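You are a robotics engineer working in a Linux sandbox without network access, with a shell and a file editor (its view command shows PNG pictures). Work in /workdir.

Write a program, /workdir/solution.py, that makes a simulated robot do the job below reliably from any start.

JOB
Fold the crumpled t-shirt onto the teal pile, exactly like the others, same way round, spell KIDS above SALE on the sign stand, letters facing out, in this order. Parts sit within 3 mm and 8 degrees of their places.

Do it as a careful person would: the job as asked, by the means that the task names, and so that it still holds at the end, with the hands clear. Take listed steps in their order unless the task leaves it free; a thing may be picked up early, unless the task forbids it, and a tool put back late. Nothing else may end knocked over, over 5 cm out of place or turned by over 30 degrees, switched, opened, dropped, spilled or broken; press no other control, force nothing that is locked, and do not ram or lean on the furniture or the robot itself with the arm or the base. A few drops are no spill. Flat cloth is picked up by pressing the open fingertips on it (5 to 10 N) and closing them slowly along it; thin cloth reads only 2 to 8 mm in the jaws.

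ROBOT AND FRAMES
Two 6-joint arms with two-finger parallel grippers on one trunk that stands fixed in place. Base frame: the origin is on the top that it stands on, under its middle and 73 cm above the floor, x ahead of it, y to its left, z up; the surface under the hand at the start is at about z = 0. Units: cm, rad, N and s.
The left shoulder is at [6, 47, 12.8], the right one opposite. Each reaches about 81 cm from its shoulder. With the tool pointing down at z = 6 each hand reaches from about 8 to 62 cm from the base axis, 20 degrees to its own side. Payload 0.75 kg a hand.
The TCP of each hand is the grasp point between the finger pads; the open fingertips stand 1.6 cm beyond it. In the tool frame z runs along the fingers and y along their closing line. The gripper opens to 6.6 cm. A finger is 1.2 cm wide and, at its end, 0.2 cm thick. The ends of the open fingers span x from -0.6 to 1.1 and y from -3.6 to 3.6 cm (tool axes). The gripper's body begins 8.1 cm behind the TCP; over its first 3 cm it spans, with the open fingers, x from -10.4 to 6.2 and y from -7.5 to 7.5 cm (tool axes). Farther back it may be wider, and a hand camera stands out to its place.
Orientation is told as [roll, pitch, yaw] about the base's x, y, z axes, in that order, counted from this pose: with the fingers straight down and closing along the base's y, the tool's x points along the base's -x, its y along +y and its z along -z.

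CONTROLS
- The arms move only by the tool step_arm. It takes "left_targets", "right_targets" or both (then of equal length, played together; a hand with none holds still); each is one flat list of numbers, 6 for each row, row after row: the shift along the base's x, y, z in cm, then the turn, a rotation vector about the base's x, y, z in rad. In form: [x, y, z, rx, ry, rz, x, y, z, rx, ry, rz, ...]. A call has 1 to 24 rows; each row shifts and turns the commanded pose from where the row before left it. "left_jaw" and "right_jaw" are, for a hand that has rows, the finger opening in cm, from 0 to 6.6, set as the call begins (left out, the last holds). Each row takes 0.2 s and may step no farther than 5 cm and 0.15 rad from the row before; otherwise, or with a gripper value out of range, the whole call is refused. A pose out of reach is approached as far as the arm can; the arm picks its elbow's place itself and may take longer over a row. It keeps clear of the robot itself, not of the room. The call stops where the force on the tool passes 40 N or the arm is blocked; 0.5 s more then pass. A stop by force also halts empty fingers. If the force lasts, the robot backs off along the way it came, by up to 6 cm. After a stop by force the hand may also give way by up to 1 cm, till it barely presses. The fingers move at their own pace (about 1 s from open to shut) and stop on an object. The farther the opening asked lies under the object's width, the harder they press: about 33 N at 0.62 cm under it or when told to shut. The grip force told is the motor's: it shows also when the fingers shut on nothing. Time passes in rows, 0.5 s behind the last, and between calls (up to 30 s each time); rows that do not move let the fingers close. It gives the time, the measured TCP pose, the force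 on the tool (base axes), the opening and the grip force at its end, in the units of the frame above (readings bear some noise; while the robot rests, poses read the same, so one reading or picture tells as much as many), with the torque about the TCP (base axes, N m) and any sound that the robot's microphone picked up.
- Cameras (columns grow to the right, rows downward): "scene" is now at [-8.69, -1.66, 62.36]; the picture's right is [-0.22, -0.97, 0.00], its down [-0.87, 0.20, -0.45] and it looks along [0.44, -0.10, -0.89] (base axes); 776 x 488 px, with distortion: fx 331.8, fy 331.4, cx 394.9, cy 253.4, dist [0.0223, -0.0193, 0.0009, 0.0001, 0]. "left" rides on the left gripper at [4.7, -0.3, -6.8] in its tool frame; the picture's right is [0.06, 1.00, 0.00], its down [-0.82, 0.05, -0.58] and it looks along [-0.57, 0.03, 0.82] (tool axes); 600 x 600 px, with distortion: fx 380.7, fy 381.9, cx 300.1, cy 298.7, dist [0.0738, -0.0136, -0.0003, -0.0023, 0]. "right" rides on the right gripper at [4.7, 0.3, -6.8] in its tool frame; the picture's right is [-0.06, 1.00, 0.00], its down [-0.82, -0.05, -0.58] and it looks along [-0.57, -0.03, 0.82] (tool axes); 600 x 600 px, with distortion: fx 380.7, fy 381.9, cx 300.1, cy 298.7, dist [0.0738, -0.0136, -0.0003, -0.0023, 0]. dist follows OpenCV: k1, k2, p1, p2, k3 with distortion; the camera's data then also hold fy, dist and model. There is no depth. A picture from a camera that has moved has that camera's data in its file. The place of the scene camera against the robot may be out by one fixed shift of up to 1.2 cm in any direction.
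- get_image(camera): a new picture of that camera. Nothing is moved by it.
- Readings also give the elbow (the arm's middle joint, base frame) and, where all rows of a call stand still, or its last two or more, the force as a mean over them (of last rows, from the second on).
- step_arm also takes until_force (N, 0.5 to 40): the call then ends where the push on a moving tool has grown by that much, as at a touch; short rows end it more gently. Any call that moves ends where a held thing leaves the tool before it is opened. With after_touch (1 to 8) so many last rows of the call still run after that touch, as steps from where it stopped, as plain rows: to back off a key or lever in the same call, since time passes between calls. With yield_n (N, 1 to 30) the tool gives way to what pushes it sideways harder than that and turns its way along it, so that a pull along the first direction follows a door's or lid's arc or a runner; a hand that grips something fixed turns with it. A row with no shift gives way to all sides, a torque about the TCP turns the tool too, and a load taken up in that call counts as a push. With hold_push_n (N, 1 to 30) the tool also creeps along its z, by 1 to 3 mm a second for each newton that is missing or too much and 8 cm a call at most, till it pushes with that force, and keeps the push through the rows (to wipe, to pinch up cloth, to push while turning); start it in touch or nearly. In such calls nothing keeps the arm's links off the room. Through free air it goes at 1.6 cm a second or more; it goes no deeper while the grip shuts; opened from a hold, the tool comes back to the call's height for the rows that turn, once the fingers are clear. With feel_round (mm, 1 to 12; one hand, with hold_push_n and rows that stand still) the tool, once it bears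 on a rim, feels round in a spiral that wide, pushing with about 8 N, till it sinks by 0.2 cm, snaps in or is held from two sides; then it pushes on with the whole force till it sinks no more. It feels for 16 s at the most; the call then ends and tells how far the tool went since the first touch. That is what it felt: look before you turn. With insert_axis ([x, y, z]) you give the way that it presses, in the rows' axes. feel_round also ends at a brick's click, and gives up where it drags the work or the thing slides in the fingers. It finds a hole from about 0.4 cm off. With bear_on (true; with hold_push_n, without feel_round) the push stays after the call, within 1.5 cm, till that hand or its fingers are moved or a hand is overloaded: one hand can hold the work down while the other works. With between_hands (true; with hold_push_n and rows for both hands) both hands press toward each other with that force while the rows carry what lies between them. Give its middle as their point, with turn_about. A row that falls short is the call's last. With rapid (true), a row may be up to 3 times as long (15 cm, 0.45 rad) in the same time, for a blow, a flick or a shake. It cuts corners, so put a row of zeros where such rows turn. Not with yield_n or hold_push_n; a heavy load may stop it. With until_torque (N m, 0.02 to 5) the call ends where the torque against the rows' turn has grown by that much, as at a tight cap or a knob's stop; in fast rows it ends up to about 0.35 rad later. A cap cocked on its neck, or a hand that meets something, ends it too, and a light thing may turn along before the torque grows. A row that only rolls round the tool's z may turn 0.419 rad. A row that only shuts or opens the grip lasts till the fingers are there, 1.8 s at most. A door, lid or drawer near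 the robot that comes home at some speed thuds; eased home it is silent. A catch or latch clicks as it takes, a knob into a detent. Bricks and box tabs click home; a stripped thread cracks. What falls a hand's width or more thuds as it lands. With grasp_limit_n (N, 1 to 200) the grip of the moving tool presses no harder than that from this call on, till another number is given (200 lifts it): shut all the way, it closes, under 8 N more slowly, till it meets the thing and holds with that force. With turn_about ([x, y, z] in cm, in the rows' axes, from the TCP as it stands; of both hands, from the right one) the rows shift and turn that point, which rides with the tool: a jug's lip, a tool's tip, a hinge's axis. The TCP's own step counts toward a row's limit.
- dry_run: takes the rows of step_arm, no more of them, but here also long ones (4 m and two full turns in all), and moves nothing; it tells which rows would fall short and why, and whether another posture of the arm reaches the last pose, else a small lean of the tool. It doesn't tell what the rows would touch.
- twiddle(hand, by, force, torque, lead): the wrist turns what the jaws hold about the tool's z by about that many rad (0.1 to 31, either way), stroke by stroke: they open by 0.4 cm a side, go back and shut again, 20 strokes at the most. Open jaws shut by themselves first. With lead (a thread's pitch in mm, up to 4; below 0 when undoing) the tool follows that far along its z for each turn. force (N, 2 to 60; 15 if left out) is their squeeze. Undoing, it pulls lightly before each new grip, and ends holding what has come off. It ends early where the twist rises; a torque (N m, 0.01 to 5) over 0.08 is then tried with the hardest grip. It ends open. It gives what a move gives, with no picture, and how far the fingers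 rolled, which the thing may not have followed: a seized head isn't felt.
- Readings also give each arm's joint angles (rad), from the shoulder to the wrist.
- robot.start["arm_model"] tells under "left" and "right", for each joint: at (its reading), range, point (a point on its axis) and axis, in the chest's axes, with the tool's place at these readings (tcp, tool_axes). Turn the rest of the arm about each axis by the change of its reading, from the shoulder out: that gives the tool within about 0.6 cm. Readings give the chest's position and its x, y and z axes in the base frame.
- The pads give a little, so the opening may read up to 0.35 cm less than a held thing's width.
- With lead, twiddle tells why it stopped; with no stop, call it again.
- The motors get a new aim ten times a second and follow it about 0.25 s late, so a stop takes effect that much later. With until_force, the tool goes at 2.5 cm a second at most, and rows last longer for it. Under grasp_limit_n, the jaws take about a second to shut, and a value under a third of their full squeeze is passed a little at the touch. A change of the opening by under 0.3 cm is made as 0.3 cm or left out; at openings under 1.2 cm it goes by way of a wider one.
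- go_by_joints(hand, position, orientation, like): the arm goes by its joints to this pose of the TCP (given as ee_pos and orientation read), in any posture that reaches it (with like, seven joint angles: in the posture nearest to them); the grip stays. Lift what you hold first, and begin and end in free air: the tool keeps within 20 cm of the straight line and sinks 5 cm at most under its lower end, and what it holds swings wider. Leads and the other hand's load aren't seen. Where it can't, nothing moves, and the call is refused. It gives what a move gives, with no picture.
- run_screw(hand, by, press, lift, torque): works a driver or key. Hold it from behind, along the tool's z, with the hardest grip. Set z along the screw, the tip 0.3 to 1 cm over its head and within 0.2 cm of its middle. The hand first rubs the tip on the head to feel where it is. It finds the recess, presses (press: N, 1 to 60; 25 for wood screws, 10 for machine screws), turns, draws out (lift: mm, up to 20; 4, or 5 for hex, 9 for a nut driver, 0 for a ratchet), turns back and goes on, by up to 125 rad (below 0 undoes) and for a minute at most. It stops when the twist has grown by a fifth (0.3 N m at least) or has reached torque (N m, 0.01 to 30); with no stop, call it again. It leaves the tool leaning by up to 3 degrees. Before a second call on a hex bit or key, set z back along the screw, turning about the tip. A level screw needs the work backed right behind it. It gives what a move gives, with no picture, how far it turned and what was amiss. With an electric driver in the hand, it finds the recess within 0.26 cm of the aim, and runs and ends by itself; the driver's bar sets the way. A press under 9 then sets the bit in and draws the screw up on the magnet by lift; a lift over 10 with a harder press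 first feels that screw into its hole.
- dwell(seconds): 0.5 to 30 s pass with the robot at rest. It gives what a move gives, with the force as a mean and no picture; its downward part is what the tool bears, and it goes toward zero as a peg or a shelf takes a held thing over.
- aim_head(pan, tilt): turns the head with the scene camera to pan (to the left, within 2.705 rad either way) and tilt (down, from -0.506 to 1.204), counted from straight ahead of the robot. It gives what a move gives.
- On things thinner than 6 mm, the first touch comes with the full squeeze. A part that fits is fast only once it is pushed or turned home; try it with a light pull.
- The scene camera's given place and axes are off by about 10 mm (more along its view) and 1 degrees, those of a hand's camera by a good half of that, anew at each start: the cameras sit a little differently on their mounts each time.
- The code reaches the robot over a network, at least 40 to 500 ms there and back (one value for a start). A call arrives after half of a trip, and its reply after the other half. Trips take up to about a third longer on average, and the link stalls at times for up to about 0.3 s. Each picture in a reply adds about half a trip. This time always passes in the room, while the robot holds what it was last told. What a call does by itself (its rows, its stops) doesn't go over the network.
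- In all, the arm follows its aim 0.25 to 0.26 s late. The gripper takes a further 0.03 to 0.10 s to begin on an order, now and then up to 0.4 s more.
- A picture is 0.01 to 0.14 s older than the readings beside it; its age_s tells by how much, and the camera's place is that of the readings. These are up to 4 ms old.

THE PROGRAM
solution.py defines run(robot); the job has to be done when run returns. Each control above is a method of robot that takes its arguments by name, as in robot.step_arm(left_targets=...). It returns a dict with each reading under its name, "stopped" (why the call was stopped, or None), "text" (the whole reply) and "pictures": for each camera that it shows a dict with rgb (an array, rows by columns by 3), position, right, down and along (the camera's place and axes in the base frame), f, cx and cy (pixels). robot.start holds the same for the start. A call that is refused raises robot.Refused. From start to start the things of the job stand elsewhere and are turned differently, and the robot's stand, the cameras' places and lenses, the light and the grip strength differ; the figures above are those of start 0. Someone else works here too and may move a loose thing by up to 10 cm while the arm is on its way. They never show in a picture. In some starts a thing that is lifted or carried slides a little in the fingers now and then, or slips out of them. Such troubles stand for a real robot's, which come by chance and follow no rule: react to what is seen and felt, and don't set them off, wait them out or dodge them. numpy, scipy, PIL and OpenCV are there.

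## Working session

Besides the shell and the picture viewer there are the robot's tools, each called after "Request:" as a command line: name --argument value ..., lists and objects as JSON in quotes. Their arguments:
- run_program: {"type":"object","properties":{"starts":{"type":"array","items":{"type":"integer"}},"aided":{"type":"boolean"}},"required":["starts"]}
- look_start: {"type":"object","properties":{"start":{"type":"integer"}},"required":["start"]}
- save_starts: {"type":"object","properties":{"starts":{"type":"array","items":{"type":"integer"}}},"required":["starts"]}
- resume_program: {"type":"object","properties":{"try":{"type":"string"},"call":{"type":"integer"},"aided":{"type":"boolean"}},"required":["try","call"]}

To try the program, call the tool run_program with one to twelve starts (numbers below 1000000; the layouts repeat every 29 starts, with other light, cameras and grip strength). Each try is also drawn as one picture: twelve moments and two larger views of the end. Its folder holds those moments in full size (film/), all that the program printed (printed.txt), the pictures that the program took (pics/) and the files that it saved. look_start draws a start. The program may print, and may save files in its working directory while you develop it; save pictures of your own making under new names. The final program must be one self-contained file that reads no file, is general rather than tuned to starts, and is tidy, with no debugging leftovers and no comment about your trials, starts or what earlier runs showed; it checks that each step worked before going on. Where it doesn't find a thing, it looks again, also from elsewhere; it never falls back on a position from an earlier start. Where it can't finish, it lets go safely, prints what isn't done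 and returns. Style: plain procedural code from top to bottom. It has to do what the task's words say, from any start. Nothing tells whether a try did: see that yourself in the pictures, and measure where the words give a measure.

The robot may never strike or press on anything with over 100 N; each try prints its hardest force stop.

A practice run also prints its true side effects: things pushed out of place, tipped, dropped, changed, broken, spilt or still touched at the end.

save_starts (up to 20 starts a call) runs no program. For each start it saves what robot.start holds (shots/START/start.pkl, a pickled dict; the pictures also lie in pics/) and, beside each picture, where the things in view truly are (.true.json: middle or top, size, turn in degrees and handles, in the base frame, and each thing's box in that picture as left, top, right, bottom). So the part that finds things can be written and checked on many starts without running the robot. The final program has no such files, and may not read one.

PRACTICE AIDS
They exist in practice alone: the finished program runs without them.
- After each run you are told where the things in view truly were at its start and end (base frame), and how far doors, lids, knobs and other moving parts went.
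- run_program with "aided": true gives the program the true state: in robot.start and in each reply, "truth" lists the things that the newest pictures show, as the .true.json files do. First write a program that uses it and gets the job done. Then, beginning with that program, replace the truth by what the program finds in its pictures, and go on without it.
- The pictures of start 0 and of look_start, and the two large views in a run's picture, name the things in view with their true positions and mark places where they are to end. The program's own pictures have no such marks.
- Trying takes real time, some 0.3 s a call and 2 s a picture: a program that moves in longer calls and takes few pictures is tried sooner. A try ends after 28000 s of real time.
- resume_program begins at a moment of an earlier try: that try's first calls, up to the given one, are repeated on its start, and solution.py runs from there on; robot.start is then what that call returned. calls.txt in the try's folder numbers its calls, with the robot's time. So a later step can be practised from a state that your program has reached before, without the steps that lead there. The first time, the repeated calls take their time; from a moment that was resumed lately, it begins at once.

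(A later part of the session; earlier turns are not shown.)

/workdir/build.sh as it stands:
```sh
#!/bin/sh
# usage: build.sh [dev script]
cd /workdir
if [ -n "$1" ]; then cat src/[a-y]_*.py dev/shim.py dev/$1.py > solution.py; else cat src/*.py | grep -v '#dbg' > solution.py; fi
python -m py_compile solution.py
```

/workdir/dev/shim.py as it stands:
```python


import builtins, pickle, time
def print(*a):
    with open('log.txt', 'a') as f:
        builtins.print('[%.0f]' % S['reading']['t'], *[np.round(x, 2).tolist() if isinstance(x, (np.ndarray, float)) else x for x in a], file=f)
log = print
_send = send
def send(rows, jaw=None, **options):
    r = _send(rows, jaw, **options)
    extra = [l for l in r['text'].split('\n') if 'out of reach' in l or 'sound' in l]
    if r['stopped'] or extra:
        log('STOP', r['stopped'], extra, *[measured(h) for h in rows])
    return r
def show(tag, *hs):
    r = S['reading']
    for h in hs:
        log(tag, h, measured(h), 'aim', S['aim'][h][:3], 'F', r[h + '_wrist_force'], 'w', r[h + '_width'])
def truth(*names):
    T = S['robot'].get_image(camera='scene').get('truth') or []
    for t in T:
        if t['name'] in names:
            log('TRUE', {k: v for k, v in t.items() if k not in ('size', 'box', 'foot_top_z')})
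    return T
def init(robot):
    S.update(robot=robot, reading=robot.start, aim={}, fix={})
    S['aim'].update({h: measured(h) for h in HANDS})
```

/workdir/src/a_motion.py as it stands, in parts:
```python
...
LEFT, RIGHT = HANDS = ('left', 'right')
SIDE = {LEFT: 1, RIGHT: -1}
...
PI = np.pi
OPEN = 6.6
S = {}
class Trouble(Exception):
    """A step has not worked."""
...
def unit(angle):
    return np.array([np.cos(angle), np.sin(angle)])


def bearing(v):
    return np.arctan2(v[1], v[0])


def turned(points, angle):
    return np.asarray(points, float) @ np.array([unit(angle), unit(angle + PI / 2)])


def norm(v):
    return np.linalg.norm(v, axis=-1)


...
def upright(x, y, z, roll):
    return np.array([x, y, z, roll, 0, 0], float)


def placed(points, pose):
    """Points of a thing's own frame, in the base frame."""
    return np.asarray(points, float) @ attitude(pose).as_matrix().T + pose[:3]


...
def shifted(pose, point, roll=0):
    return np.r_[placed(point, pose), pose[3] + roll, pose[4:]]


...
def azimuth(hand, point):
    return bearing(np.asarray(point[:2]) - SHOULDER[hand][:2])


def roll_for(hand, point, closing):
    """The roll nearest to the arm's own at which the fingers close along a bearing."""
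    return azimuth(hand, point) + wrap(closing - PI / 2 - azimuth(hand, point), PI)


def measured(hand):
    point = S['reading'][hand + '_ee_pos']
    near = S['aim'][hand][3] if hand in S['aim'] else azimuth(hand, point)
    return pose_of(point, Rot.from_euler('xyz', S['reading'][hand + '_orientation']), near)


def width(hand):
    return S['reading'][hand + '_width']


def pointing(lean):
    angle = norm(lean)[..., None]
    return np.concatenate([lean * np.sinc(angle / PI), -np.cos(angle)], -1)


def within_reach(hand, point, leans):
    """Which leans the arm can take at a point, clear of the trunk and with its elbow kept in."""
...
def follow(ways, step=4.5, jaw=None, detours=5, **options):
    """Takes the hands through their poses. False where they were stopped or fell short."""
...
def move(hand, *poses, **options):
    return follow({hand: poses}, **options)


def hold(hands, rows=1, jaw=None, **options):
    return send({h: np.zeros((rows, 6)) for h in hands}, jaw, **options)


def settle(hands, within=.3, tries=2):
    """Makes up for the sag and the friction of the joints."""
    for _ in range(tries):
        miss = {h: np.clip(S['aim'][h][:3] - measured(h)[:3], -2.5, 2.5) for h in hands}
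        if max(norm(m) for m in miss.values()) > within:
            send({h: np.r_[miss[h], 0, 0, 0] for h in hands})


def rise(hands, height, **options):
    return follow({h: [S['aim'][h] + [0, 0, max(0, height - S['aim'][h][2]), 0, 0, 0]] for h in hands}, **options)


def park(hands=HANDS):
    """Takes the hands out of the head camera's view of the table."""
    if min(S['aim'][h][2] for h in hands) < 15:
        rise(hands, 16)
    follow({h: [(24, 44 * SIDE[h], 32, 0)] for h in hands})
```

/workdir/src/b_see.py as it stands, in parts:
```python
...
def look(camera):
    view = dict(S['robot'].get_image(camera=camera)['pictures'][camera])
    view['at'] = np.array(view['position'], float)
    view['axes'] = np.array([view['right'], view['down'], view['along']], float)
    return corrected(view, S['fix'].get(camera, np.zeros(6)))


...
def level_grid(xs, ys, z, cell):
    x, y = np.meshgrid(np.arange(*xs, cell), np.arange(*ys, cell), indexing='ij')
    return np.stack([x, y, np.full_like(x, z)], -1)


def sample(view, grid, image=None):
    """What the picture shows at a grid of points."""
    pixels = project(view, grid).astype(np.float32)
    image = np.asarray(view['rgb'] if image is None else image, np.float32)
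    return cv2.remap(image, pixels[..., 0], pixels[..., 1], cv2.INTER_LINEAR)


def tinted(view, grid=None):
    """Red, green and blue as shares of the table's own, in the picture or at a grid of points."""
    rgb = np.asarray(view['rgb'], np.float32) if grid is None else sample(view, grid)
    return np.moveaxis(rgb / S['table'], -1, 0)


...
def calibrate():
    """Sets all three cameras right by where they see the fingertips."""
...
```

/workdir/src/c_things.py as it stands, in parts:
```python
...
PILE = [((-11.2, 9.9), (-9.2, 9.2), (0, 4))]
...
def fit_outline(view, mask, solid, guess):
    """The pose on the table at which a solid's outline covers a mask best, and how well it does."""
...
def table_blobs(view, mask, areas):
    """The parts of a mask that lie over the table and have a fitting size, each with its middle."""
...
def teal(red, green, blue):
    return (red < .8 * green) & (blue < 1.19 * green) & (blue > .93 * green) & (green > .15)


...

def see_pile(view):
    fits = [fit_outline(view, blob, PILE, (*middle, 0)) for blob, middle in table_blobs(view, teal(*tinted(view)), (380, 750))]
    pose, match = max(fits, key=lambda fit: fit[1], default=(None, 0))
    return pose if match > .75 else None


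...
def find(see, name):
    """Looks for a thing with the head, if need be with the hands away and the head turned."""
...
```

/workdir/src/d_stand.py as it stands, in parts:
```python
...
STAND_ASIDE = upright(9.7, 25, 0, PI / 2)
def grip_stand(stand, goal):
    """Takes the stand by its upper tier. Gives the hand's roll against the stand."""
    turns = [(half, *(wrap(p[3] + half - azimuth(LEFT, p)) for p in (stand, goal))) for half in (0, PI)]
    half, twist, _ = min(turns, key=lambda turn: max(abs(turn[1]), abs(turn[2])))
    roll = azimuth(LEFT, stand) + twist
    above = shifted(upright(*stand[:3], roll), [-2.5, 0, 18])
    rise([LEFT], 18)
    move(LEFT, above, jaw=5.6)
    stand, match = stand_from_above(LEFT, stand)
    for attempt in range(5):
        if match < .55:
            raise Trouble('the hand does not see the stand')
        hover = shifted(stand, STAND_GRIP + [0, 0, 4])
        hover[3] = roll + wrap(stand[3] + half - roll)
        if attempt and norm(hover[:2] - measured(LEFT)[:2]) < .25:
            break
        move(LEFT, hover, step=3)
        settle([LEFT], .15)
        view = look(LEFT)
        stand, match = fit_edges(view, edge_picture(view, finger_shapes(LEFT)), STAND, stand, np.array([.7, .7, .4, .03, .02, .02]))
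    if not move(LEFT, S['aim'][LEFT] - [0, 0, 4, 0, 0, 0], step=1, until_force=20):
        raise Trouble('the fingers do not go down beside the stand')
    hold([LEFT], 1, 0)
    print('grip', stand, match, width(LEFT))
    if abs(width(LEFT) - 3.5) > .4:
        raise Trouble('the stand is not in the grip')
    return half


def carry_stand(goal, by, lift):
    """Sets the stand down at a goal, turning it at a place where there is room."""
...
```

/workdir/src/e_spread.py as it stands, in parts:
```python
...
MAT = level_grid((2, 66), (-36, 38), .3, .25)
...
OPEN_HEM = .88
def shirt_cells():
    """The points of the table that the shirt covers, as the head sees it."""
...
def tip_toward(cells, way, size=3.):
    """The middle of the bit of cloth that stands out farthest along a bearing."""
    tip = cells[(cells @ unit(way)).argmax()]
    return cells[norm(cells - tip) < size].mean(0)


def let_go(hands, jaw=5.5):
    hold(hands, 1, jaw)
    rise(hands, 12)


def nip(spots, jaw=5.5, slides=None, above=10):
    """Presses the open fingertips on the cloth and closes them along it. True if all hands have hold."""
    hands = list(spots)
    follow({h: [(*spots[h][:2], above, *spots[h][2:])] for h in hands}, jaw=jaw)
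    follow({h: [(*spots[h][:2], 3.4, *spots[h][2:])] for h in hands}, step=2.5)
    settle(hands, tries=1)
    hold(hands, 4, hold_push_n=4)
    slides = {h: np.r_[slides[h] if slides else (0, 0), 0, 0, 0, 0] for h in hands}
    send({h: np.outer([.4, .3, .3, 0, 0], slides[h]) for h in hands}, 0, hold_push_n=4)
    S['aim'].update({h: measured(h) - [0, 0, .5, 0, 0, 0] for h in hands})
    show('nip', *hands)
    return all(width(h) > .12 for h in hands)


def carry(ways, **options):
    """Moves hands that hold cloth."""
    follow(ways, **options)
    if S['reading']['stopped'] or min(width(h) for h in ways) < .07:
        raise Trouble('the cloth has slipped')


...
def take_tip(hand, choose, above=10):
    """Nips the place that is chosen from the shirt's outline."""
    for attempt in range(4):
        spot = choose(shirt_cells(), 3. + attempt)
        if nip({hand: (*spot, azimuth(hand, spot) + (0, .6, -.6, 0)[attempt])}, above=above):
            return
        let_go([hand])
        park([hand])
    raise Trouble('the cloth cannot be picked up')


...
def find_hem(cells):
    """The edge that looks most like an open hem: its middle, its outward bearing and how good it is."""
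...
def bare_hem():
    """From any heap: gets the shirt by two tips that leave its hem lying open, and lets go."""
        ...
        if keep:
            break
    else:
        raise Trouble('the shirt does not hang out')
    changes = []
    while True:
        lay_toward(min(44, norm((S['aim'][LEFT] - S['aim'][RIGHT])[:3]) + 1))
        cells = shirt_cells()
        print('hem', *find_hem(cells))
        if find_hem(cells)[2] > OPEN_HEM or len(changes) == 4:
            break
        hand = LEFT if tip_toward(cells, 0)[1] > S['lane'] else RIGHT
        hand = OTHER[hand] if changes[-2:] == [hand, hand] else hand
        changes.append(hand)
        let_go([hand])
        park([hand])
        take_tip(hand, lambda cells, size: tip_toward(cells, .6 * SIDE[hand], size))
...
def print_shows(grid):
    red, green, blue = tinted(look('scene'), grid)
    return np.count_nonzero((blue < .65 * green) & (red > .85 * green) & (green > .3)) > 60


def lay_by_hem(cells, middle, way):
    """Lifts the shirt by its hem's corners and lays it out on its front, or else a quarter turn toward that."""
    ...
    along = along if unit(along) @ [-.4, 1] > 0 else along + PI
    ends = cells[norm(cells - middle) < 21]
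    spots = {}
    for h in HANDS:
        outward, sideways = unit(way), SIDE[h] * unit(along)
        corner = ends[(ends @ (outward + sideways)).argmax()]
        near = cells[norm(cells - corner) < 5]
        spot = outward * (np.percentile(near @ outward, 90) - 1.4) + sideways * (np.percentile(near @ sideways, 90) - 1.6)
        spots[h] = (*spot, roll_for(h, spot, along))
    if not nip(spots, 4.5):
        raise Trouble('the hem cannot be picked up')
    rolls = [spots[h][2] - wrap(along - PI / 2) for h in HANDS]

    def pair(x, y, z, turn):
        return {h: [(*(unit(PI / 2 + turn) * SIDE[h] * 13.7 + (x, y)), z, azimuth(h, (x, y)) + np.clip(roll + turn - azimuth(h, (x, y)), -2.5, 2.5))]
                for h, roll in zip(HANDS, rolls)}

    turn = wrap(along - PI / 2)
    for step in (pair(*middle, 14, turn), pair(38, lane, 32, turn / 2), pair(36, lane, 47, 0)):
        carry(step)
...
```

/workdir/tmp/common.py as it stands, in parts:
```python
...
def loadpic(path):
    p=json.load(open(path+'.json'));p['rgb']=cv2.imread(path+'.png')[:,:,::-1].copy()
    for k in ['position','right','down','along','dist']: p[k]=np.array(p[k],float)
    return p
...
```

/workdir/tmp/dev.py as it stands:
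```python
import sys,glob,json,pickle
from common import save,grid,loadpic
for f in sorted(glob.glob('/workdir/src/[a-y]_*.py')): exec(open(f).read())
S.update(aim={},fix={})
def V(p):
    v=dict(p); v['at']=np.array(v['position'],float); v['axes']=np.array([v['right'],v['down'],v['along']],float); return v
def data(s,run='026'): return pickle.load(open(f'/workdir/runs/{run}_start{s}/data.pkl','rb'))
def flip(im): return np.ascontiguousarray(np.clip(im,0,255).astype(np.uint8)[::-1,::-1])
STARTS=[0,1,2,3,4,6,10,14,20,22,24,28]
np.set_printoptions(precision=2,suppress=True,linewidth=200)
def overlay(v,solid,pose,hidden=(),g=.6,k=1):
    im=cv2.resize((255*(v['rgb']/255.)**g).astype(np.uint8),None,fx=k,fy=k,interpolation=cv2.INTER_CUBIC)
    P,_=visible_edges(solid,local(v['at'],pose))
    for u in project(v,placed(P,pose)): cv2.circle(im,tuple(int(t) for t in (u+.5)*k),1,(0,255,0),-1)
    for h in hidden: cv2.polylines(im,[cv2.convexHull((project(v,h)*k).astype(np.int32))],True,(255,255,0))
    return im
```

View /workdir/tmp/m.png

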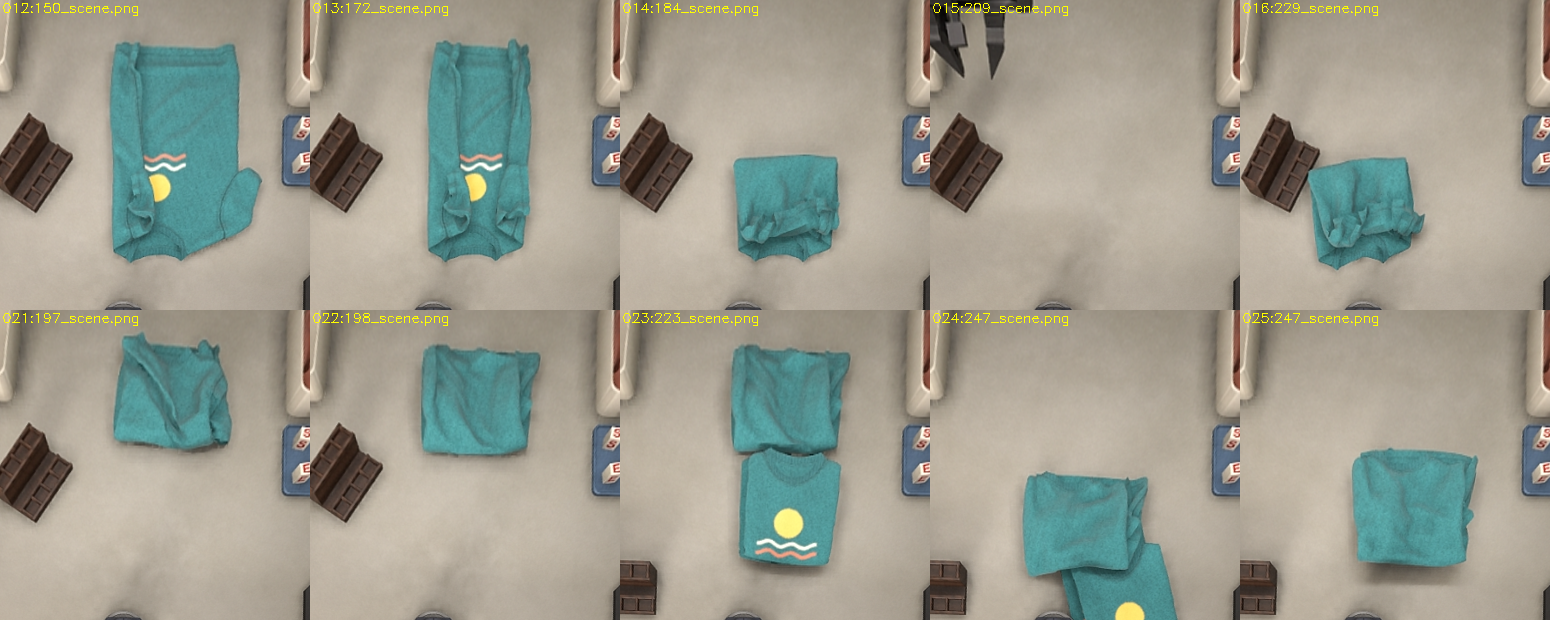

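```bash
cd /workdir && cat >> src/e_spread.py <<'E'


def drop():
    """Puts down whatever cloth the hands still hold, and takes them away."""
    for hand in HANDS:
        if .07 < width(hand) < 2 and S['aim'][hand][2] > 12:
            move(hand, (32, S['lane'] + 11 * SIDE[hand], 12, azimuth(hand, (32, 0))))
    let_go(HANDS)
    park()


def own_cells(cells, frame):
    return turned(cells - frame[:2], -frame[3])


def outline(own, side, x, reach=1.):
    """How far the cloth stands out to one side, at a place along it."""
    return np.max(side * own[abs(own[:, 0] - x) < reach, 1], initial=0)


def spread_pose(cells, middle, way):
    """The frame, from the neck toward the hem, and the length of a shirt that lies spread on its front."""
    own = own_cells(cells, upright(*middle, 0, way))
    xs = np.arange(-20, -2.)
    sides = np.array([[outline(own, side, x) for x in xs] for side in (1, -1)])
    slope, offset = np.polyfit(xs, (sides[0] - sides[1]) / 2, 1)
    own = turned(own - [0, offset], -slope)
    tips = [tip_toward(own[abs(own[:, 1] - 5.5 * side) < 4.5], PI, 1) for side in (1, -1)]
    hem = np.percentile(own[abs(own[:, 1]) < 12, 0], 99) + .3
    neck, hem = (turned(turned(p, slope) + [0, offset], way) + middle for p in (np.mean(tips, 0) - [.5, 0], [hem, 0]))
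    frame, length = upright(*neck, 0, bearing(hem - neck)), norm(hem - neck)
    own = own_cells(cells, frame)
    least = min(outline(own, side, x) for side in (1, -1) for x in np.arange(8, length - 2))
    print('pose', frame, 'length', length, 'least', least, 'tips', *tips, 'sides', sides.sum(0).min(), sides.sum(0).max()) #dbg
    if abs(frame[3]) < .25 and 40 < length < 46 and least > 13 and abs(tips[0][0] - tips[1][0]) < 2.5:
        return frame, length


def spread_shirt():
    """Gets the shirt lying flat on its front, with the hem away from the robot."""
    lays = 0
    for _ in range(9):
        cells = shirt_cells()
        middle, way, quality = find_hem(cells)
        print('hem', middle, way, quality, 'print', print_shows(MAT)) #dbg
        try:
            if quality < OPEN_HEM or lays == 4:
                lays = 0
                bare_hem()
                continue
            found = lays and abs(way) < .3 and not print_shows(MAT) and spread_pose(cells, middle, way)
            if found:
                return found
            lays += 1
            lay_by_hem(cells, middle, way)
        except Trouble as trouble:
            print(trouble)
            drop()
    raise Trouble('the shirt cannot be spread')
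E
cat > src/f_fold.py <<'E'


# ---------------------------------------------------------------- folding the shirt

HALF = 9.2
FOLDED = 22.9


def in_frame(frame, hand, x, y, z, roll=0, lean=0):
    """A hand's pose on its own side of a frame's x axis, rolled and leaning toward that axis."""
    side = SIDE[hand]
    return np.r_[placed([x, side * y, z], frame), frame[3] - side * roll, turned([0, -side * lean], frame[3])]


def mirrored(frame, points):
    return {h: [in_frame(frame, h, *point) for point in points] for h in HANDS}


def fold_in(hand, frame, x, edge):
    """Takes the cloth's edge at one place and lays it over the fold line."""
    start, end = edge - 2, 2 * HALF - edge + 4.2
    if not nip({hand: in_frame(frame, hand, x, start, 0)[[0, 1, 3]]}, 4.4, above=8):
        let_go([hand])
        return False
    arc = [(start + (end - start) * (1 - np.cos(t)) / 2, 1.9 + .9 * t / PI + .55 * np.sin(t) * (start - end)) for t in np.arange(1, 9) * PI / 8]
    carry({hand: [in_frame(frame, hand, x, y, z, 0, .04 * i) for i, (y, z) in enumerate(arc)]}, step=3)
    settle([hand], .4, 1)
    show('over', hand) #dbg
    move(hand, in_frame(frame, hand, x, end - 2, 3.4, 0, .3), step=.6, jaw=4)
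    move(hand, in_frame(frame, hand, x, end - 6, 3.4, 0, .3), in_frame(frame, hand, x, end - 7, 10, 0, .3), step=2)
    return True


def fold_sides(frame, length):
    for hand in HANDS:
        for x in (11.5, length - 2.5):
            for _ in range(3):
                if fold_in(hand, frame, x, outline(own_cells(shirt_cells(), frame), SIDE[hand], x)):
                    break
                park([hand])
            park([hand])


def nip_sides(frame, x, roll):
    """Takes all layers at both side edges."""
    own = own_cells(shirt_cells(), frame)
    edges = {h: outline(own, SIDE[h], x, 1.5) for h in HANDS}
    middle = (edges[LEFT] - edges[RIGHT]) / 2
    frame, half = shifted(frame, [0, middle, 0]), edges[LEFT] - middle
    print('edges', edges) #dbg
    follow(mirrored(frame, [(x + 4, 14, 14, roll, .3)]))
    spots = {h: np.delete(in_frame(frame, h, x, half - 1.5, 0, roll, .2), 2) for h in HANDS}
    slides = {h: turned([0, -SIDE[h] * np.clip(half - 7.8, 0, 2.4)], frame[3]) for h in HANDS}
    if not nip(spots, 5, slides, 8):
        raise Trouble('the folded edges cannot be picked up')
    return frame


def fold_across(frame):
    """Turns the collar's half over onto the hem's half, like a page."""
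    frame = nip_sides(frame, 5.6, PI)
    carry(mirrored(frame, [(7, 6.6, 5, PI - .3, .5), (11, 6.8, 8.5, PI - .9, .75), (18.5, 6.8, 15, PI - 1.4, .75), (26, 6.8, 20.5, PI / 2, .75),
                           (34, 6.8, 14.5, 1.2, .75), (41.5, 6.8, 7.5, .5, .75), (45, 6.8, 4, 0, .7)]), step=2.5)
    show('over', *HANDS) #dbg
    hold(HANDS, 1, 2)
    follow(mirrored(frame, [(45, 11, 6, 0, .7), (42, 14, 14, 0, .6)]), step=2)
    park()
    return frame


def push_pile(side, goal):
    """Slides the pile sideways, from its left or its right, by its lowest edge."""
    pile = S['pile']
    start, end = (upright(*p[:2], 0, p[3]) for p in (pile, goal))
    poses = [np.r_[placed([0, side * y, z], p), p[3] + side * PI / 2, turned([0, -side * .45], p[3])]
             for p, y, z in ((start, 13, 14), (start, 13, 2.3), (start, 10, 2.3), (end, 10.2, 2.3), (end, 13, 3), (end, 14, 14))]
    rise([LEFT], 16)
    move(LEFT, poses[0], jaw=OPEN)
    move(LEFT, poses[1], step=2.5)
    settle([LEFT], tries=1)
    show('push', LEFT) #dbg
    move(LEFT, *poses[2:4], step=1.5)
    show('pushed', LEFT) #dbg
    move(LEFT, *poses[4:], step=2.5)
    park([LEFT])


def lay_on_pile(frame):
    """Hangs the folded shirt by its fold and lays it on the pile, from the collar's end."""
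    own = own_cells(shirt_cells(), frame)
    fold = np.percentile(own[abs(own[:, 1]) < 8, 0], 1) - .3
    print('fold', fold, np.percentile(own[abs(own[:, 1]) < 8, 0], 99)) #dbg
    frame = nip_sides(shifted(frame, [fold, 0, 0]), 2.3, 0)
    carry(mirrored(frame, [(3, 7, 6, .2, .5), (6.5, 7.3, 14, .7, 1), (9.5, 7.5, 23, 1.2, 1.1), (9.5, 7.5, 29, 1.3, 1.1)]), step=2.5)
    carry(mirrored(S['pile'], [(14, 7.5, 29, 1.3, 1.1)]), step=2.5)
    show('hang', *HANDS); look('scene') #dbg
    carry(mirrored(S['pile'], [(13, 7.5, 24, 1.3, 1.1), (4, 7.5, 18.5, 1, 1), (-4, 7.5, 11.5, .5, .8), (-8.7, 7.3, 7, 0, .6)]), step=2)
    show('laid', *HANDS); look('scene') #dbg
    hold(HANDS, 1, 2)
    follow(mirrored(S['pile'], [(-8.7, 10.5, 9.5, 0, .6), (-8, 14, 15, 0, .4)]), step=2)
    park()
E
sed -i "s/^    show('nip', \*hands)$/    show('nip', *hands) #dbg/; s/^        print('hem', \*find_hem(cells))$/        print('hem', *find_hem(cells)) #dbg/" src/e_spread.py
sed -i "s/^    print('grip', stand, match, width(LEFT))$/    print('grip', stand, match, width(LEFT)) #dbg/" src/d_stand.py
cat > dev/r1.py <<'E'

def dump(name):
    pickle.dump({k: v for k, v in S.items() if k not in ('robot', 'reading')}, open(name, 'wb'))

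def run(robot):
    init(robot)
    calibrate()
    print('fix', S['fix']['scene'] * [1,1,1,57,57,57], S['fix']['left'][:3], S['fix']['right'][:3])
    home = S['pile'] = find(see_pile, 'the pile')
    S['lane'] = np.clip(find(see_tray, 'the tray')[:, 1].max() + 20, -5, 0)
    print('pile', S['pile'], 'lane', S['lane'])
    dump('S.pkl')
    try:
        carry_stand(STAND_ASIDE, (20, 23), 5.5)
        frame, length = spread_shirt()
        truth('teal t-shirt')
        fold_sides(frame, length)
        truth('teal t-shirt')
        frame = fold_across(frame)
        truth('teal t-shirt', 'folded teal t-shirt')
        push_pile(1, upright(home[0], placed([40, 0, 0], frame)[1] + 24, 0, 0))
        truth('folded teal t-shirt')
        S['pile'] = upright(home[0], placed([40, 0, 0], frame)[1] + 24, 0, 0)
        lay_on_pile(frame)
        truth('teal t-shirt', 'folded teal t-shirt')
        push_pile(-1, home)
        truth('teal t-shirt', 'folded teal t-shirt')
    except Trouble as t:
        print('TROUBLE', t)
E
cat runs/027_start*/log.txt | head -40; grep -h TRUE -r runs/02[35]_start7/log.txt | head; cat runs/023_start7/log.txt | tail -20
```

```text
[19] fix [0.57, 0.07, 0.45, 0.29, 0.73, 0.97] [-0.17, 0.62, 0.13] [1.1, 0.16, -0.44]
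[19] pile [34.31, 51.4, 0.0, 0.06, 0.0, 0.0] lane -2.0
[36] grip [33.45, 28.92, -0.09, -0.27, -0.02, -0.03] 0.82 3.56
[53] tip left [24.99, 3.76]
[67] nip left [25.03, 3.66, 2.43, -1.15, -0.01, -0.01] aim [25.03, 3.66, 1.93] F [0.5, -0.5, 5.4] w 0.82
[75] tip right [27.07, -3.08]
[84] nip right [27.2, -3.12, 1.65, 1.12, -0.01, 0.01] aim [27.2, -3.12, 1.15] F [0.6, 0.5, 3.0] w 0.0
[88] STOP stopped in row 3 (right hand): the force on the tool passed its limit at 40 N (the readings are from after the stop); the commanded pose is now the measured one [] [26.55, -8.97, 9.88, 0.96, -0.11, -0.18]
[88] tip right [27.52, -3.82]
[98] nip right [27.59, -3.63, 1.56, 1.71, -0.01, 0.03] aim [27.59, -3.63, 1.06] F [1.1, 0.5, 7.1] w 0.0
[105] tip right [25.13, -3.96]
[114] nip right [25.09, -3.9, 1.56, 0.56, -0.0, -0.01] aim [25.09, -3.9, 1.06] F [0.4, 0.1, 3.6] w 0.0
[121] tip right [25.13, -4.77]
[130] nip right [25.14, -4.65, 1.54, 1.14, -0.01, 0.0] aim [25.14, -4.65, 1.04] F [0.5, 0.3, 4.4] w 0.0
[136] the cloth cannot be picked up
[136] hem 23.88 0.88 0.56 [20.5, 15.0] [27.75, -7.75]
[19] fix [1.44, 0.51, 0.28, 0.41, 0.2, 0.14] [-0.26, -0.37, -0.33] [-0.37, -0.21, 0.31]
[19] pile [29.76, 46.85, 0.0, -0.04, 0.0, 0.0] lane -5.0
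[31] grip [32.55, 25.83, -0.04, 1.63, 0.0, -0.01] 0.82 3.55
[45] tip left [19.89, -4.89]
[59] nip left [20.02, -4.85, 1.89, -1.31, -0.02, -0.01] aim [20.02, -4.85, 1.39] F [-0.4, 4.0, 6.3] w 0.53
[63] STOP stopped in row 16 (left hand): the force on the tool passed its limit at 40 N (the readings are from after the stop); the commanded pose is now the measured one [] [36.89, -4.7, 50.86, -0.97, 0.73, -1.21]
[63] the cloth has slipped
[63] hem 30.0 1.0 0.77 [65.75, 2.25] [65.75, -27.75]
[17] fix [0.37, 1.86, -0.79, -0.93, 0.87, 0.2] [-0.14, 0.37, -0.28] [-0.38, 0.27, -0.23]
[17] pile [32.49, 45.72, 0.0, 0.05, 0.0, 0.0] lane -5.0
[31] grip [35.95, 23.52, 0.34, 1.6, 0.01, -0.12] 0.86 3.58
[53] STOP stopped in row 2 (left hand): the force on the tool passed its limit at 40 N (the readings are from after the stop); the commanded pose is now the measured one [] [11.37, 24.57, 7.43, -1.59, -0.06, -0.13]
[54] grip [8.85, 24.41, 0.51, 1.56, -0.05, -0.1] 0.9 0.0
[54] the stand is not in the grip
[70] STOP stopped in row 2 (left hand): the force on the tool passed its limit at 40 N (the readings are from after the stop); the commanded pose is now the measured one [] [11.23, 24.14, 7.42, -1.6, -0.07, -0.11]
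[71] grip [8.72, 24.26, 0.43, 1.56, -0.05, -0.11] 0.91 0.0
[71] the stand is not in the grip
[78] tip left [25.4, -5.36]
[89] nip left [25.78, -5.32, 2.54, -1.21, 0.01, 0.0] aim [25.78, -5.32, 2.04] F [1.3, -3.0, 4.9] w 0.76
[96] tip right [31.35, -6.16]
[105] nip right [31.28, -5.99, 2.1, 1.01, -0.01, 0.02] aim [31.28, -5.99, 1.6] F [-0.3, -1.0, 7.0] w 0.36
[117] tip left [33.97, -0.53]
[126] nip left [33.74, -0.64, 2.2, -1.05, -0.0, -0.0] aim [33.74, -0.64, 1.7] F [1.7, -3.3, 6.6] w 0.25
[135] laid left [20.12, 10.19, 4.35, -0.0, 0.01, 0.0] aim [20.0, 9.87, 3.5] F [1.0, 0.0, 1.4] w 0.22
stand t 261.3 left [32.95, 20.64, 3.9] [0.002, 0.002, -0.591] F [0.6, 0.7, 3.5] w 3.59 29.4
sign stand [9.5, 24.7, 2.7] -91.0 0
folded teal t-shirt [32.3, 42.5, 3.1] -89.0 0
folded teal t-shirt [32.5, 42.1, 1.0] -90.0 0
folded teal t-shirt [32.0, 23.7, 1.0] -95.0 0
folded teal t-shirt [31.4, 23.3, 3.1] -96.0 0
folded teal t-shirt [26.6, 23.4, 1.0] -92.0 0
folded teal t-shirt [25.6, 22.7, 3.1] -93.0 0
pushed t 296.6 left [26.79, 1.93, 2.23] [0.003, 0.003, -1.56] F [-2.2, 6.9, 5.3] w 6.58 0.1
SHORT left [26.5  4.  12. ] [25.99  4.49 10.26] []
sign stand [9.5, 24.7, 2.7] -91.0 0
folded teal t-shirt [25.8, -9.1, 3.1] -96.0 0
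folded teal t-shirt [26.9, -8.3, 1.0] -94.0 0
shirt [[56.9, -21.1, 0.6], [57.3, -0.5, 1.0], [48.3, -2.5, 0.8], [46.8, -17.9, 2.2]] [57.6, -5.0, 0.7] 0.31 4.6 [[38.6, 2.3, 0.8], [38.4, -18.4, 1.8], [56.9, -21.1, 0.6], [58.1, 2.5, 0.6]]
```

```bash
cd /workdir && python - <<'E'
import re
p='src/c_things.py'; s=open(p).read()
s=s.replace('''def see_pile(view):
    fits = [fit_outline(view, blob, PILE, (*middle, 0)) for blob, middle in table_blobs(view, teal(*tinted(view)), (380, 750))]
''','''def see_pile(view, least_y=30):
    fits = [fit_outline(view, blob, PILE, (*middle, 0))
            for blob, middle in table_blobs(view, teal(*tinted(view)), (380, 750)) if middle[1] > least_y]
''')
open(p,'w').write(s)
p='dev/r1.py'; s=open(p).read()
s=s.replace("+ 24, 0, 0))\n        truth('folded teal t-shirt')\n        S['pile'] = upright(home[0], placed([40, 0, 0], frame)[1] + 24, 0, 0)\n",
"+ 24.5, 0, 0))\n        truth('folded teal t-shirt')\n        S['pile'] = find(lambda view: see_pile(view, S['lane'] + 15), 'the pile')\n        print('pile', S['pile'])\n")
open(p,'w').write(s)
E
cat > tmp/fake.py <<'E'
from dev import *
import dev
class Fake:
    def __init__(s,pic):
        s.pic=pic; s.t=0
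        s.p={'left':np.array([24,44,32.]),'right':np.array([24,-44,32.])}; s.R={h:Rot.identity() for h in s.p}; s.w={h:6.6 for h in s.p}
        s.start=s.read()
    def read(s):
        d=dict(t=s.t,stopped=None,text='')
        for h in s.p: d.update({h+'_ee_pos':s.p[h].copy(),h+'_orientation':s.R[h].as_euler('xyz'),h+'_width':s.w[h],h+'_wrist_force':np.zeros(3)})
        return d
    def step_arm(s,**k):
        for h in s.p:
            if h+'_targets' in k:
                rows=np.reshape(k[h+'_targets'],(-1,6)); assert 1<=len(rows)<=24
                for r in rows:
                    assert norm(r[:3])<=5 and norm(r[3:])<=.15,(r,h)
                    s.p[h]=s.p[h]+r[:3]; s.R[h]=Rot.from_rotvec(r[3:])*s.R[h]
                if h+'_jaw' in k: s.w[h]=max(k[h+'_jaw'],.5)
        s.t+=.2*len(rows)+.7
        return s.read()
    def get_image(s,camera): return dict(pictures={camera:s.pic})
    def aim_head(s,**k): pass
def setup(pic):
    S.update(robot=Fake(pic),aim={},fix={}); S['reading']=S['robot'].start; S['aim'].update({h:measured(h) for h in HANDS})
    S['table']=np.median(sample(V(pic),level_grid((58,64),(-25,15),0,1)),(0,1)); S['pile']=upright(32,42,0,0); S['lane']=-5
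    dev.show=lambda tag,*hs:[print(tag,'%.0f'%S['reading']['t'],h,measured(h),S['aim'][h]-measured(h)) for h in hs]
E
cd tmp && ls ../runs/011_start7/pics ../runs/012_start7/pics | grep scene.png | tail -8; cat > t.py <<'E'
from fake import *
setup(loadpic('/workdir/runs/011_start7/pics/'+sorted(f.split('/')[-1] for f in glob.glob('/workdir/runs/011_start7/pics/*scene.png'))[-1][:-4]))
cells=shirt_cells(); m,w,q=find_hem(cells); print(m,w,q,print_shows(MAT))
frame,length=spread_pose(cells,m,w)
fold_sides(frame,length)
setup(loadpic('/workdir/runs/013_start7/pics/172_scene'))
frame=fold_across(frame)
push_pile(1,upright(32,17,0,0)); S['pile']=upright(32,17,0,0)
S['robot'].pic=loadpic('/workdir/runs/022_start7/pics/198_scene')
lay_on_pile(frame)
push_pile(-1,upright(32,42,0,0))
setup(loadpic('/workdir/runs/011_start7/pics/'+sorted(f.split('/')[-1] for f in glob.glob('/workdir/runs/011_start7/pics/*scene.png'))[-1][:-4]))
lay_by_hem(cells,m,w); print(S['reading']['t'])
dev.print_shows=lambda g:True
lay_by_hem(cells,m,w); print(S['reading']['t'])
drop()
bare_hem(); print(S['reading']['t'])
E
python t.py
```

```text
110_scene.png
116_scene.png
118_scene.png
131_scene.png
140_scene.png
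150_scene.png
[55.49 -8.6 ] -0.05235987755982989 0.9430208 True
pose [13.85 -7.55  0.   -0.03  0.    0.  ] length 41.3292249716865 least 14.660900324137371 tips [-41.38   5.2 ] [-40.92  -4.69] sides 29.551159198685077 32.533963813888064
nip 7 left [25.81  9.27  3.4  -0.03  0.    0.  ] [ 0.   0.  -0.5  0.   0.   0. ]
over 10 left [25.44 -4.42  2.8  -0.03 -0.01 -0.28] [ 0.  0.  0.  0. -0.  0.]
nip 26 left [53.02  4.24  3.4  -0.03  0.22 -0.2 ] [ 0.   0.  -0.5  0.   0.   0. ]
over 29 left [52.88 -0.87  2.8  -0.03  0.2  -0.47] [ 0.  0.  0.  0. -0.  0.]
nip 43 right [ 24.87 -25.24   3.4   -0.03  -0.    -0.  ] [ 0.   0.  -0.5  0.   0.   0. ]
over 47 right [ 25.26 -11.09   2.8   -0.03   0.01   0.28] [ 0.  0.  0.  0. -0. -0.]
nip 61 right [ 52.32 -21.27   3.4   -0.03   0.     0.  ] [ 0.   0.  -0.5  0.   0.   0. ]
over 64 right [ 52.45 -16.55   2.8   -0.03   0.01   0.28] [ 0.  0.  0.  0.  0. -0.]
edges {'left': np.float64(8.247171230533262), 'right': np.float64(11.029788930889866)}
nip 11 left [19.58 -2.8   3.4  -3.17 -0.01 -0.2 ] [ 0.   0.  -0.5  0.   0.   0. ]
nip 11 right [ 19.24 -15.4    3.4    3.11   0.01   0.2 ] [ 0.   0.  -0.5  0.   0.   0. ]
over 19 left [58.98 -3.38  4.5  -0.03  0.36 -0.91] [ 0.   0.  -0.5 -0.   0.  -0. ]
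over 19 right [ 58.61 -16.97   4.5   -0.03   0.02   0.7 ] [ 0.   0.  -0.5  0.   0.   0. ]
push 33 left [32.   55.    2.3   1.57 -0.   -0.45] [0. 0. 0. 0. 0. 0.]
pushed 37 left [32.   27.2   2.3   1.57 -0.   -0.45] [0. 0. 0. 0. 0. 0.]
fold 23.38453974784687 44.257569168503984
edges {'left': np.float64(11.44111597523027), 'right': np.float64(9.821441163443307)}
nip 53 left [39.69 -2.11  3.4  -0.03 -0.01 -0.2 ] [ 0.   0.  -0.5  0.   0.   0. ]
nip 53 right [ 39.32 -15.57   3.4   -0.03   0.01   0.2 ] [ 0.   0.  -0.5  0.   0.   0. ]
hang 60 left [46.  24.5 29.5 -1.3  0.  -1.1] [ 0.   0.  -0.5 -0.  -0.  -0. ]
hang 60 right [46.    9.5  29.5   1.3   0.24  1.33] [ 0.   0.  -0.5  0.  -0.   0. ]
laid 64 left [23.3 24.3  7.5  0.  -0.  -0.6] [ 0.   0.  -0.5 -0.   0.  -0. ]
laid 64 right [23.3  9.7  7.5  0.  -0.   0.6] [ 0.   0.  -0.5 -0.   0.   0. ]
push 77 left [32.    4.    2.3  -1.57  0.    0.45] [ 0.  0.  0. -0. -0. -0.]
pushed 81 left [32.   31.8   2.3  -1.57  0.    0.45] [ 0.  0.  0. -0. -0. -0.]
nip 8 left [54.44  3.98  3.4  -0.05  0.27 -0.24] [ 0.   0.  -0.5  0.   0.   0. ]
nip 8 right [ 53.39 -20.95   3.4   -0.05   0.     0.  ] [ 0.   0.  -0.5  0.   0.   0. ]
32.199999999999996
nip 41 left [54.44  3.98  3.4  -0.05  0.27 -0.24] [ 0.   0.  -0.5  0.   0.   0. ]
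nip 41 right [ 53.39 -20.95   3.4   -0.05  -0.     0.  ] [ 0.   0.  -0.5  0.   0.   0. ]
65.29999999999998
nip 76 left [21.4   9.2   3.4  -1.18 -0.    0.  ] [ 0.   0.  -0.5  0.   0.   0. ]
nip 104 right [ 54.21 -21.37   3.4    0.49   0.     0.  ] [ 0.   0.  -0.5  0.   0.   0. ]
nip 121 left [55.11  4.43  3.4  -0.71  0.28 -0.24] [ 0.   0.  -0.5  0.   0.   0. ]
hem [55.49 -8.6 ] -0.05235987755982989 0.9430208
135.60000000000005
```

```bash
cd /workdir && python - <<'E'
p='src/e_spread.py'; s=open(p).read()
old=s[s.index("def nip(spots"):s.index("    settle(hands, tries=1)")]
new='''def over_spot(hand, spot, height):
    """The pose that points at a spot on the table, leaning only so that both fingertips still touch."""
    leans = spot[4:] + np.outer(sorted(np.linspace(-.9, .9, 37), key=abs), unit(spot[3]))
    lean = leans[within_reach(hand, spot[:3] + [0, 0, 3.4], leans).argmax()]
    fingers = pointing(lean)
    return np.r_[spot[:3] + fingers * height / fingers[2], spot[3], lean]


def nip(spots, jaw=5.5, slides=None, above=10):
    """Presses the open fingertips on the cloth and closes them along it. True if all hands have hold."""
    hands = list(spots)
    lows = {h: over_spot(h, spots[h], 3.4) for h in hands}
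    follow({h: [lows[h] + [0, 0, above - 3.4, 0, 0, 0]] for h in hands}, jaw=jaw)
    follow({h: [lows[h]] for h in hands}, step=2.5)
'''
s=s.replace(old,new)
s=s.replace("nip({hand: (*spot, azimuth(hand, spot) + (0, .6, -.6, 0)[attempt])}, above=above)","nip({hand: upright(*spot, 0, azimuth(hand, spot) + (0, .6, -.6, 0)[attempt])}, above=above)")
s=s.replace("spots[h] = (*spot, roll_for(h, spot, along))","spots[h] = upright(*spot, 0, roll_for(h, spot, along))")
s=s.replace("rolls = [spots[h][2] - wrap","rolls = [spots[h][3] - wrap")
open(p,'w').write(s)
p='src/f_fold.py'; s=open(p).read()
s=s.replace("in_frame(frame, hand, x, start, 0)[[0, 1, 3]]}","in_frame(frame, hand, x, start, 0)}")
s=s.replace("np.delete(in_frame(frame, h, x, half - 1.5, 0, roll, .2), 2)","in_frame(frame, h, x, half - 1.6, 0, roll, .2)").replace("half - 7.8","half - 7.5")
open(p,'w').write(s)
E
cd tmp && python t.py | grep nip; cd .. && ./build.sh r1
```

```text
nip 7 left [25.81  9.27  3.4  -0.03  0.    0.  ] [ 0.   0.  -0.5  0.   0.   0. ]
nip 25 left [51.37  4.28  3.4  -0.03  0.45 -0.01] [ 0.   0.  -0.5  0.   0.   0. ]
nip 44 right [ 24.87 -25.24   3.4   -0.03  -0.    -0.  ] [ 0.   0.  -0.5  0.   0.   0. ]
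nip 61 right [ 52.32 -21.27   3.4   -0.03   0.     0.  ] [ 0.   0.  -0.5  0.   0.   0. ]
nip 11 left [19.59 -2.51  3.4  -3.17 -0.01 -0.2 ] [ 0.   0.  -0.5  0.   0.   0. ]
nip 11 right [ 19.23 -15.69   3.4    3.11   0.01   0.2 ] [ 0.   0.  -0.5  0.   0.   0. ]
nip 52 left [39.71 -1.52  3.4  -0.03 -0.01 -0.2 ] [ 0.   0.  -0.5  0.   0.   0. ]
nip 52 right [ 39.31 -16.16   3.4   -0.03   0.01   0.2 ] [ 0.   0.  -0.5  0.   0.   0. ]
nip 8 left [52.59  4.08  3.4  -0.05  0.5  -0.03] [ 0.   0.  -0.5  0.   0.   0. ]
nip 8 right [ 53.39 -20.95   3.4   -0.05   0.     0.  ] [ 0.   0.  -0.5  0.   0.   0. ]
nip 40 left [52.59  4.08  3.4  -0.05  0.5  -0.03] [ 0.   0.  -0.5  0.   0.   0. ]
nip 40 right [ 53.39 -20.95   3.4   -0.05  -0.     0.  ] [ 0.   0.  -0.5  0.   0.   0. ]
nip 76 left [21.4   9.2   3.4  -1.18 -0.   -0.  ] [ 0.   0.  -0.5  0.   0.   0. ]
nip 104 right [ 54.21 -21.37   3.4    0.49   0.     0.  ] [ 0.   0.  -0.5  0.   0.   0. ]
nip 120 left [54.02  5.37  3.4  -0.71  0.3  -0.26] [ 0.   0.  -0.5  0.   0.   0. ]
```

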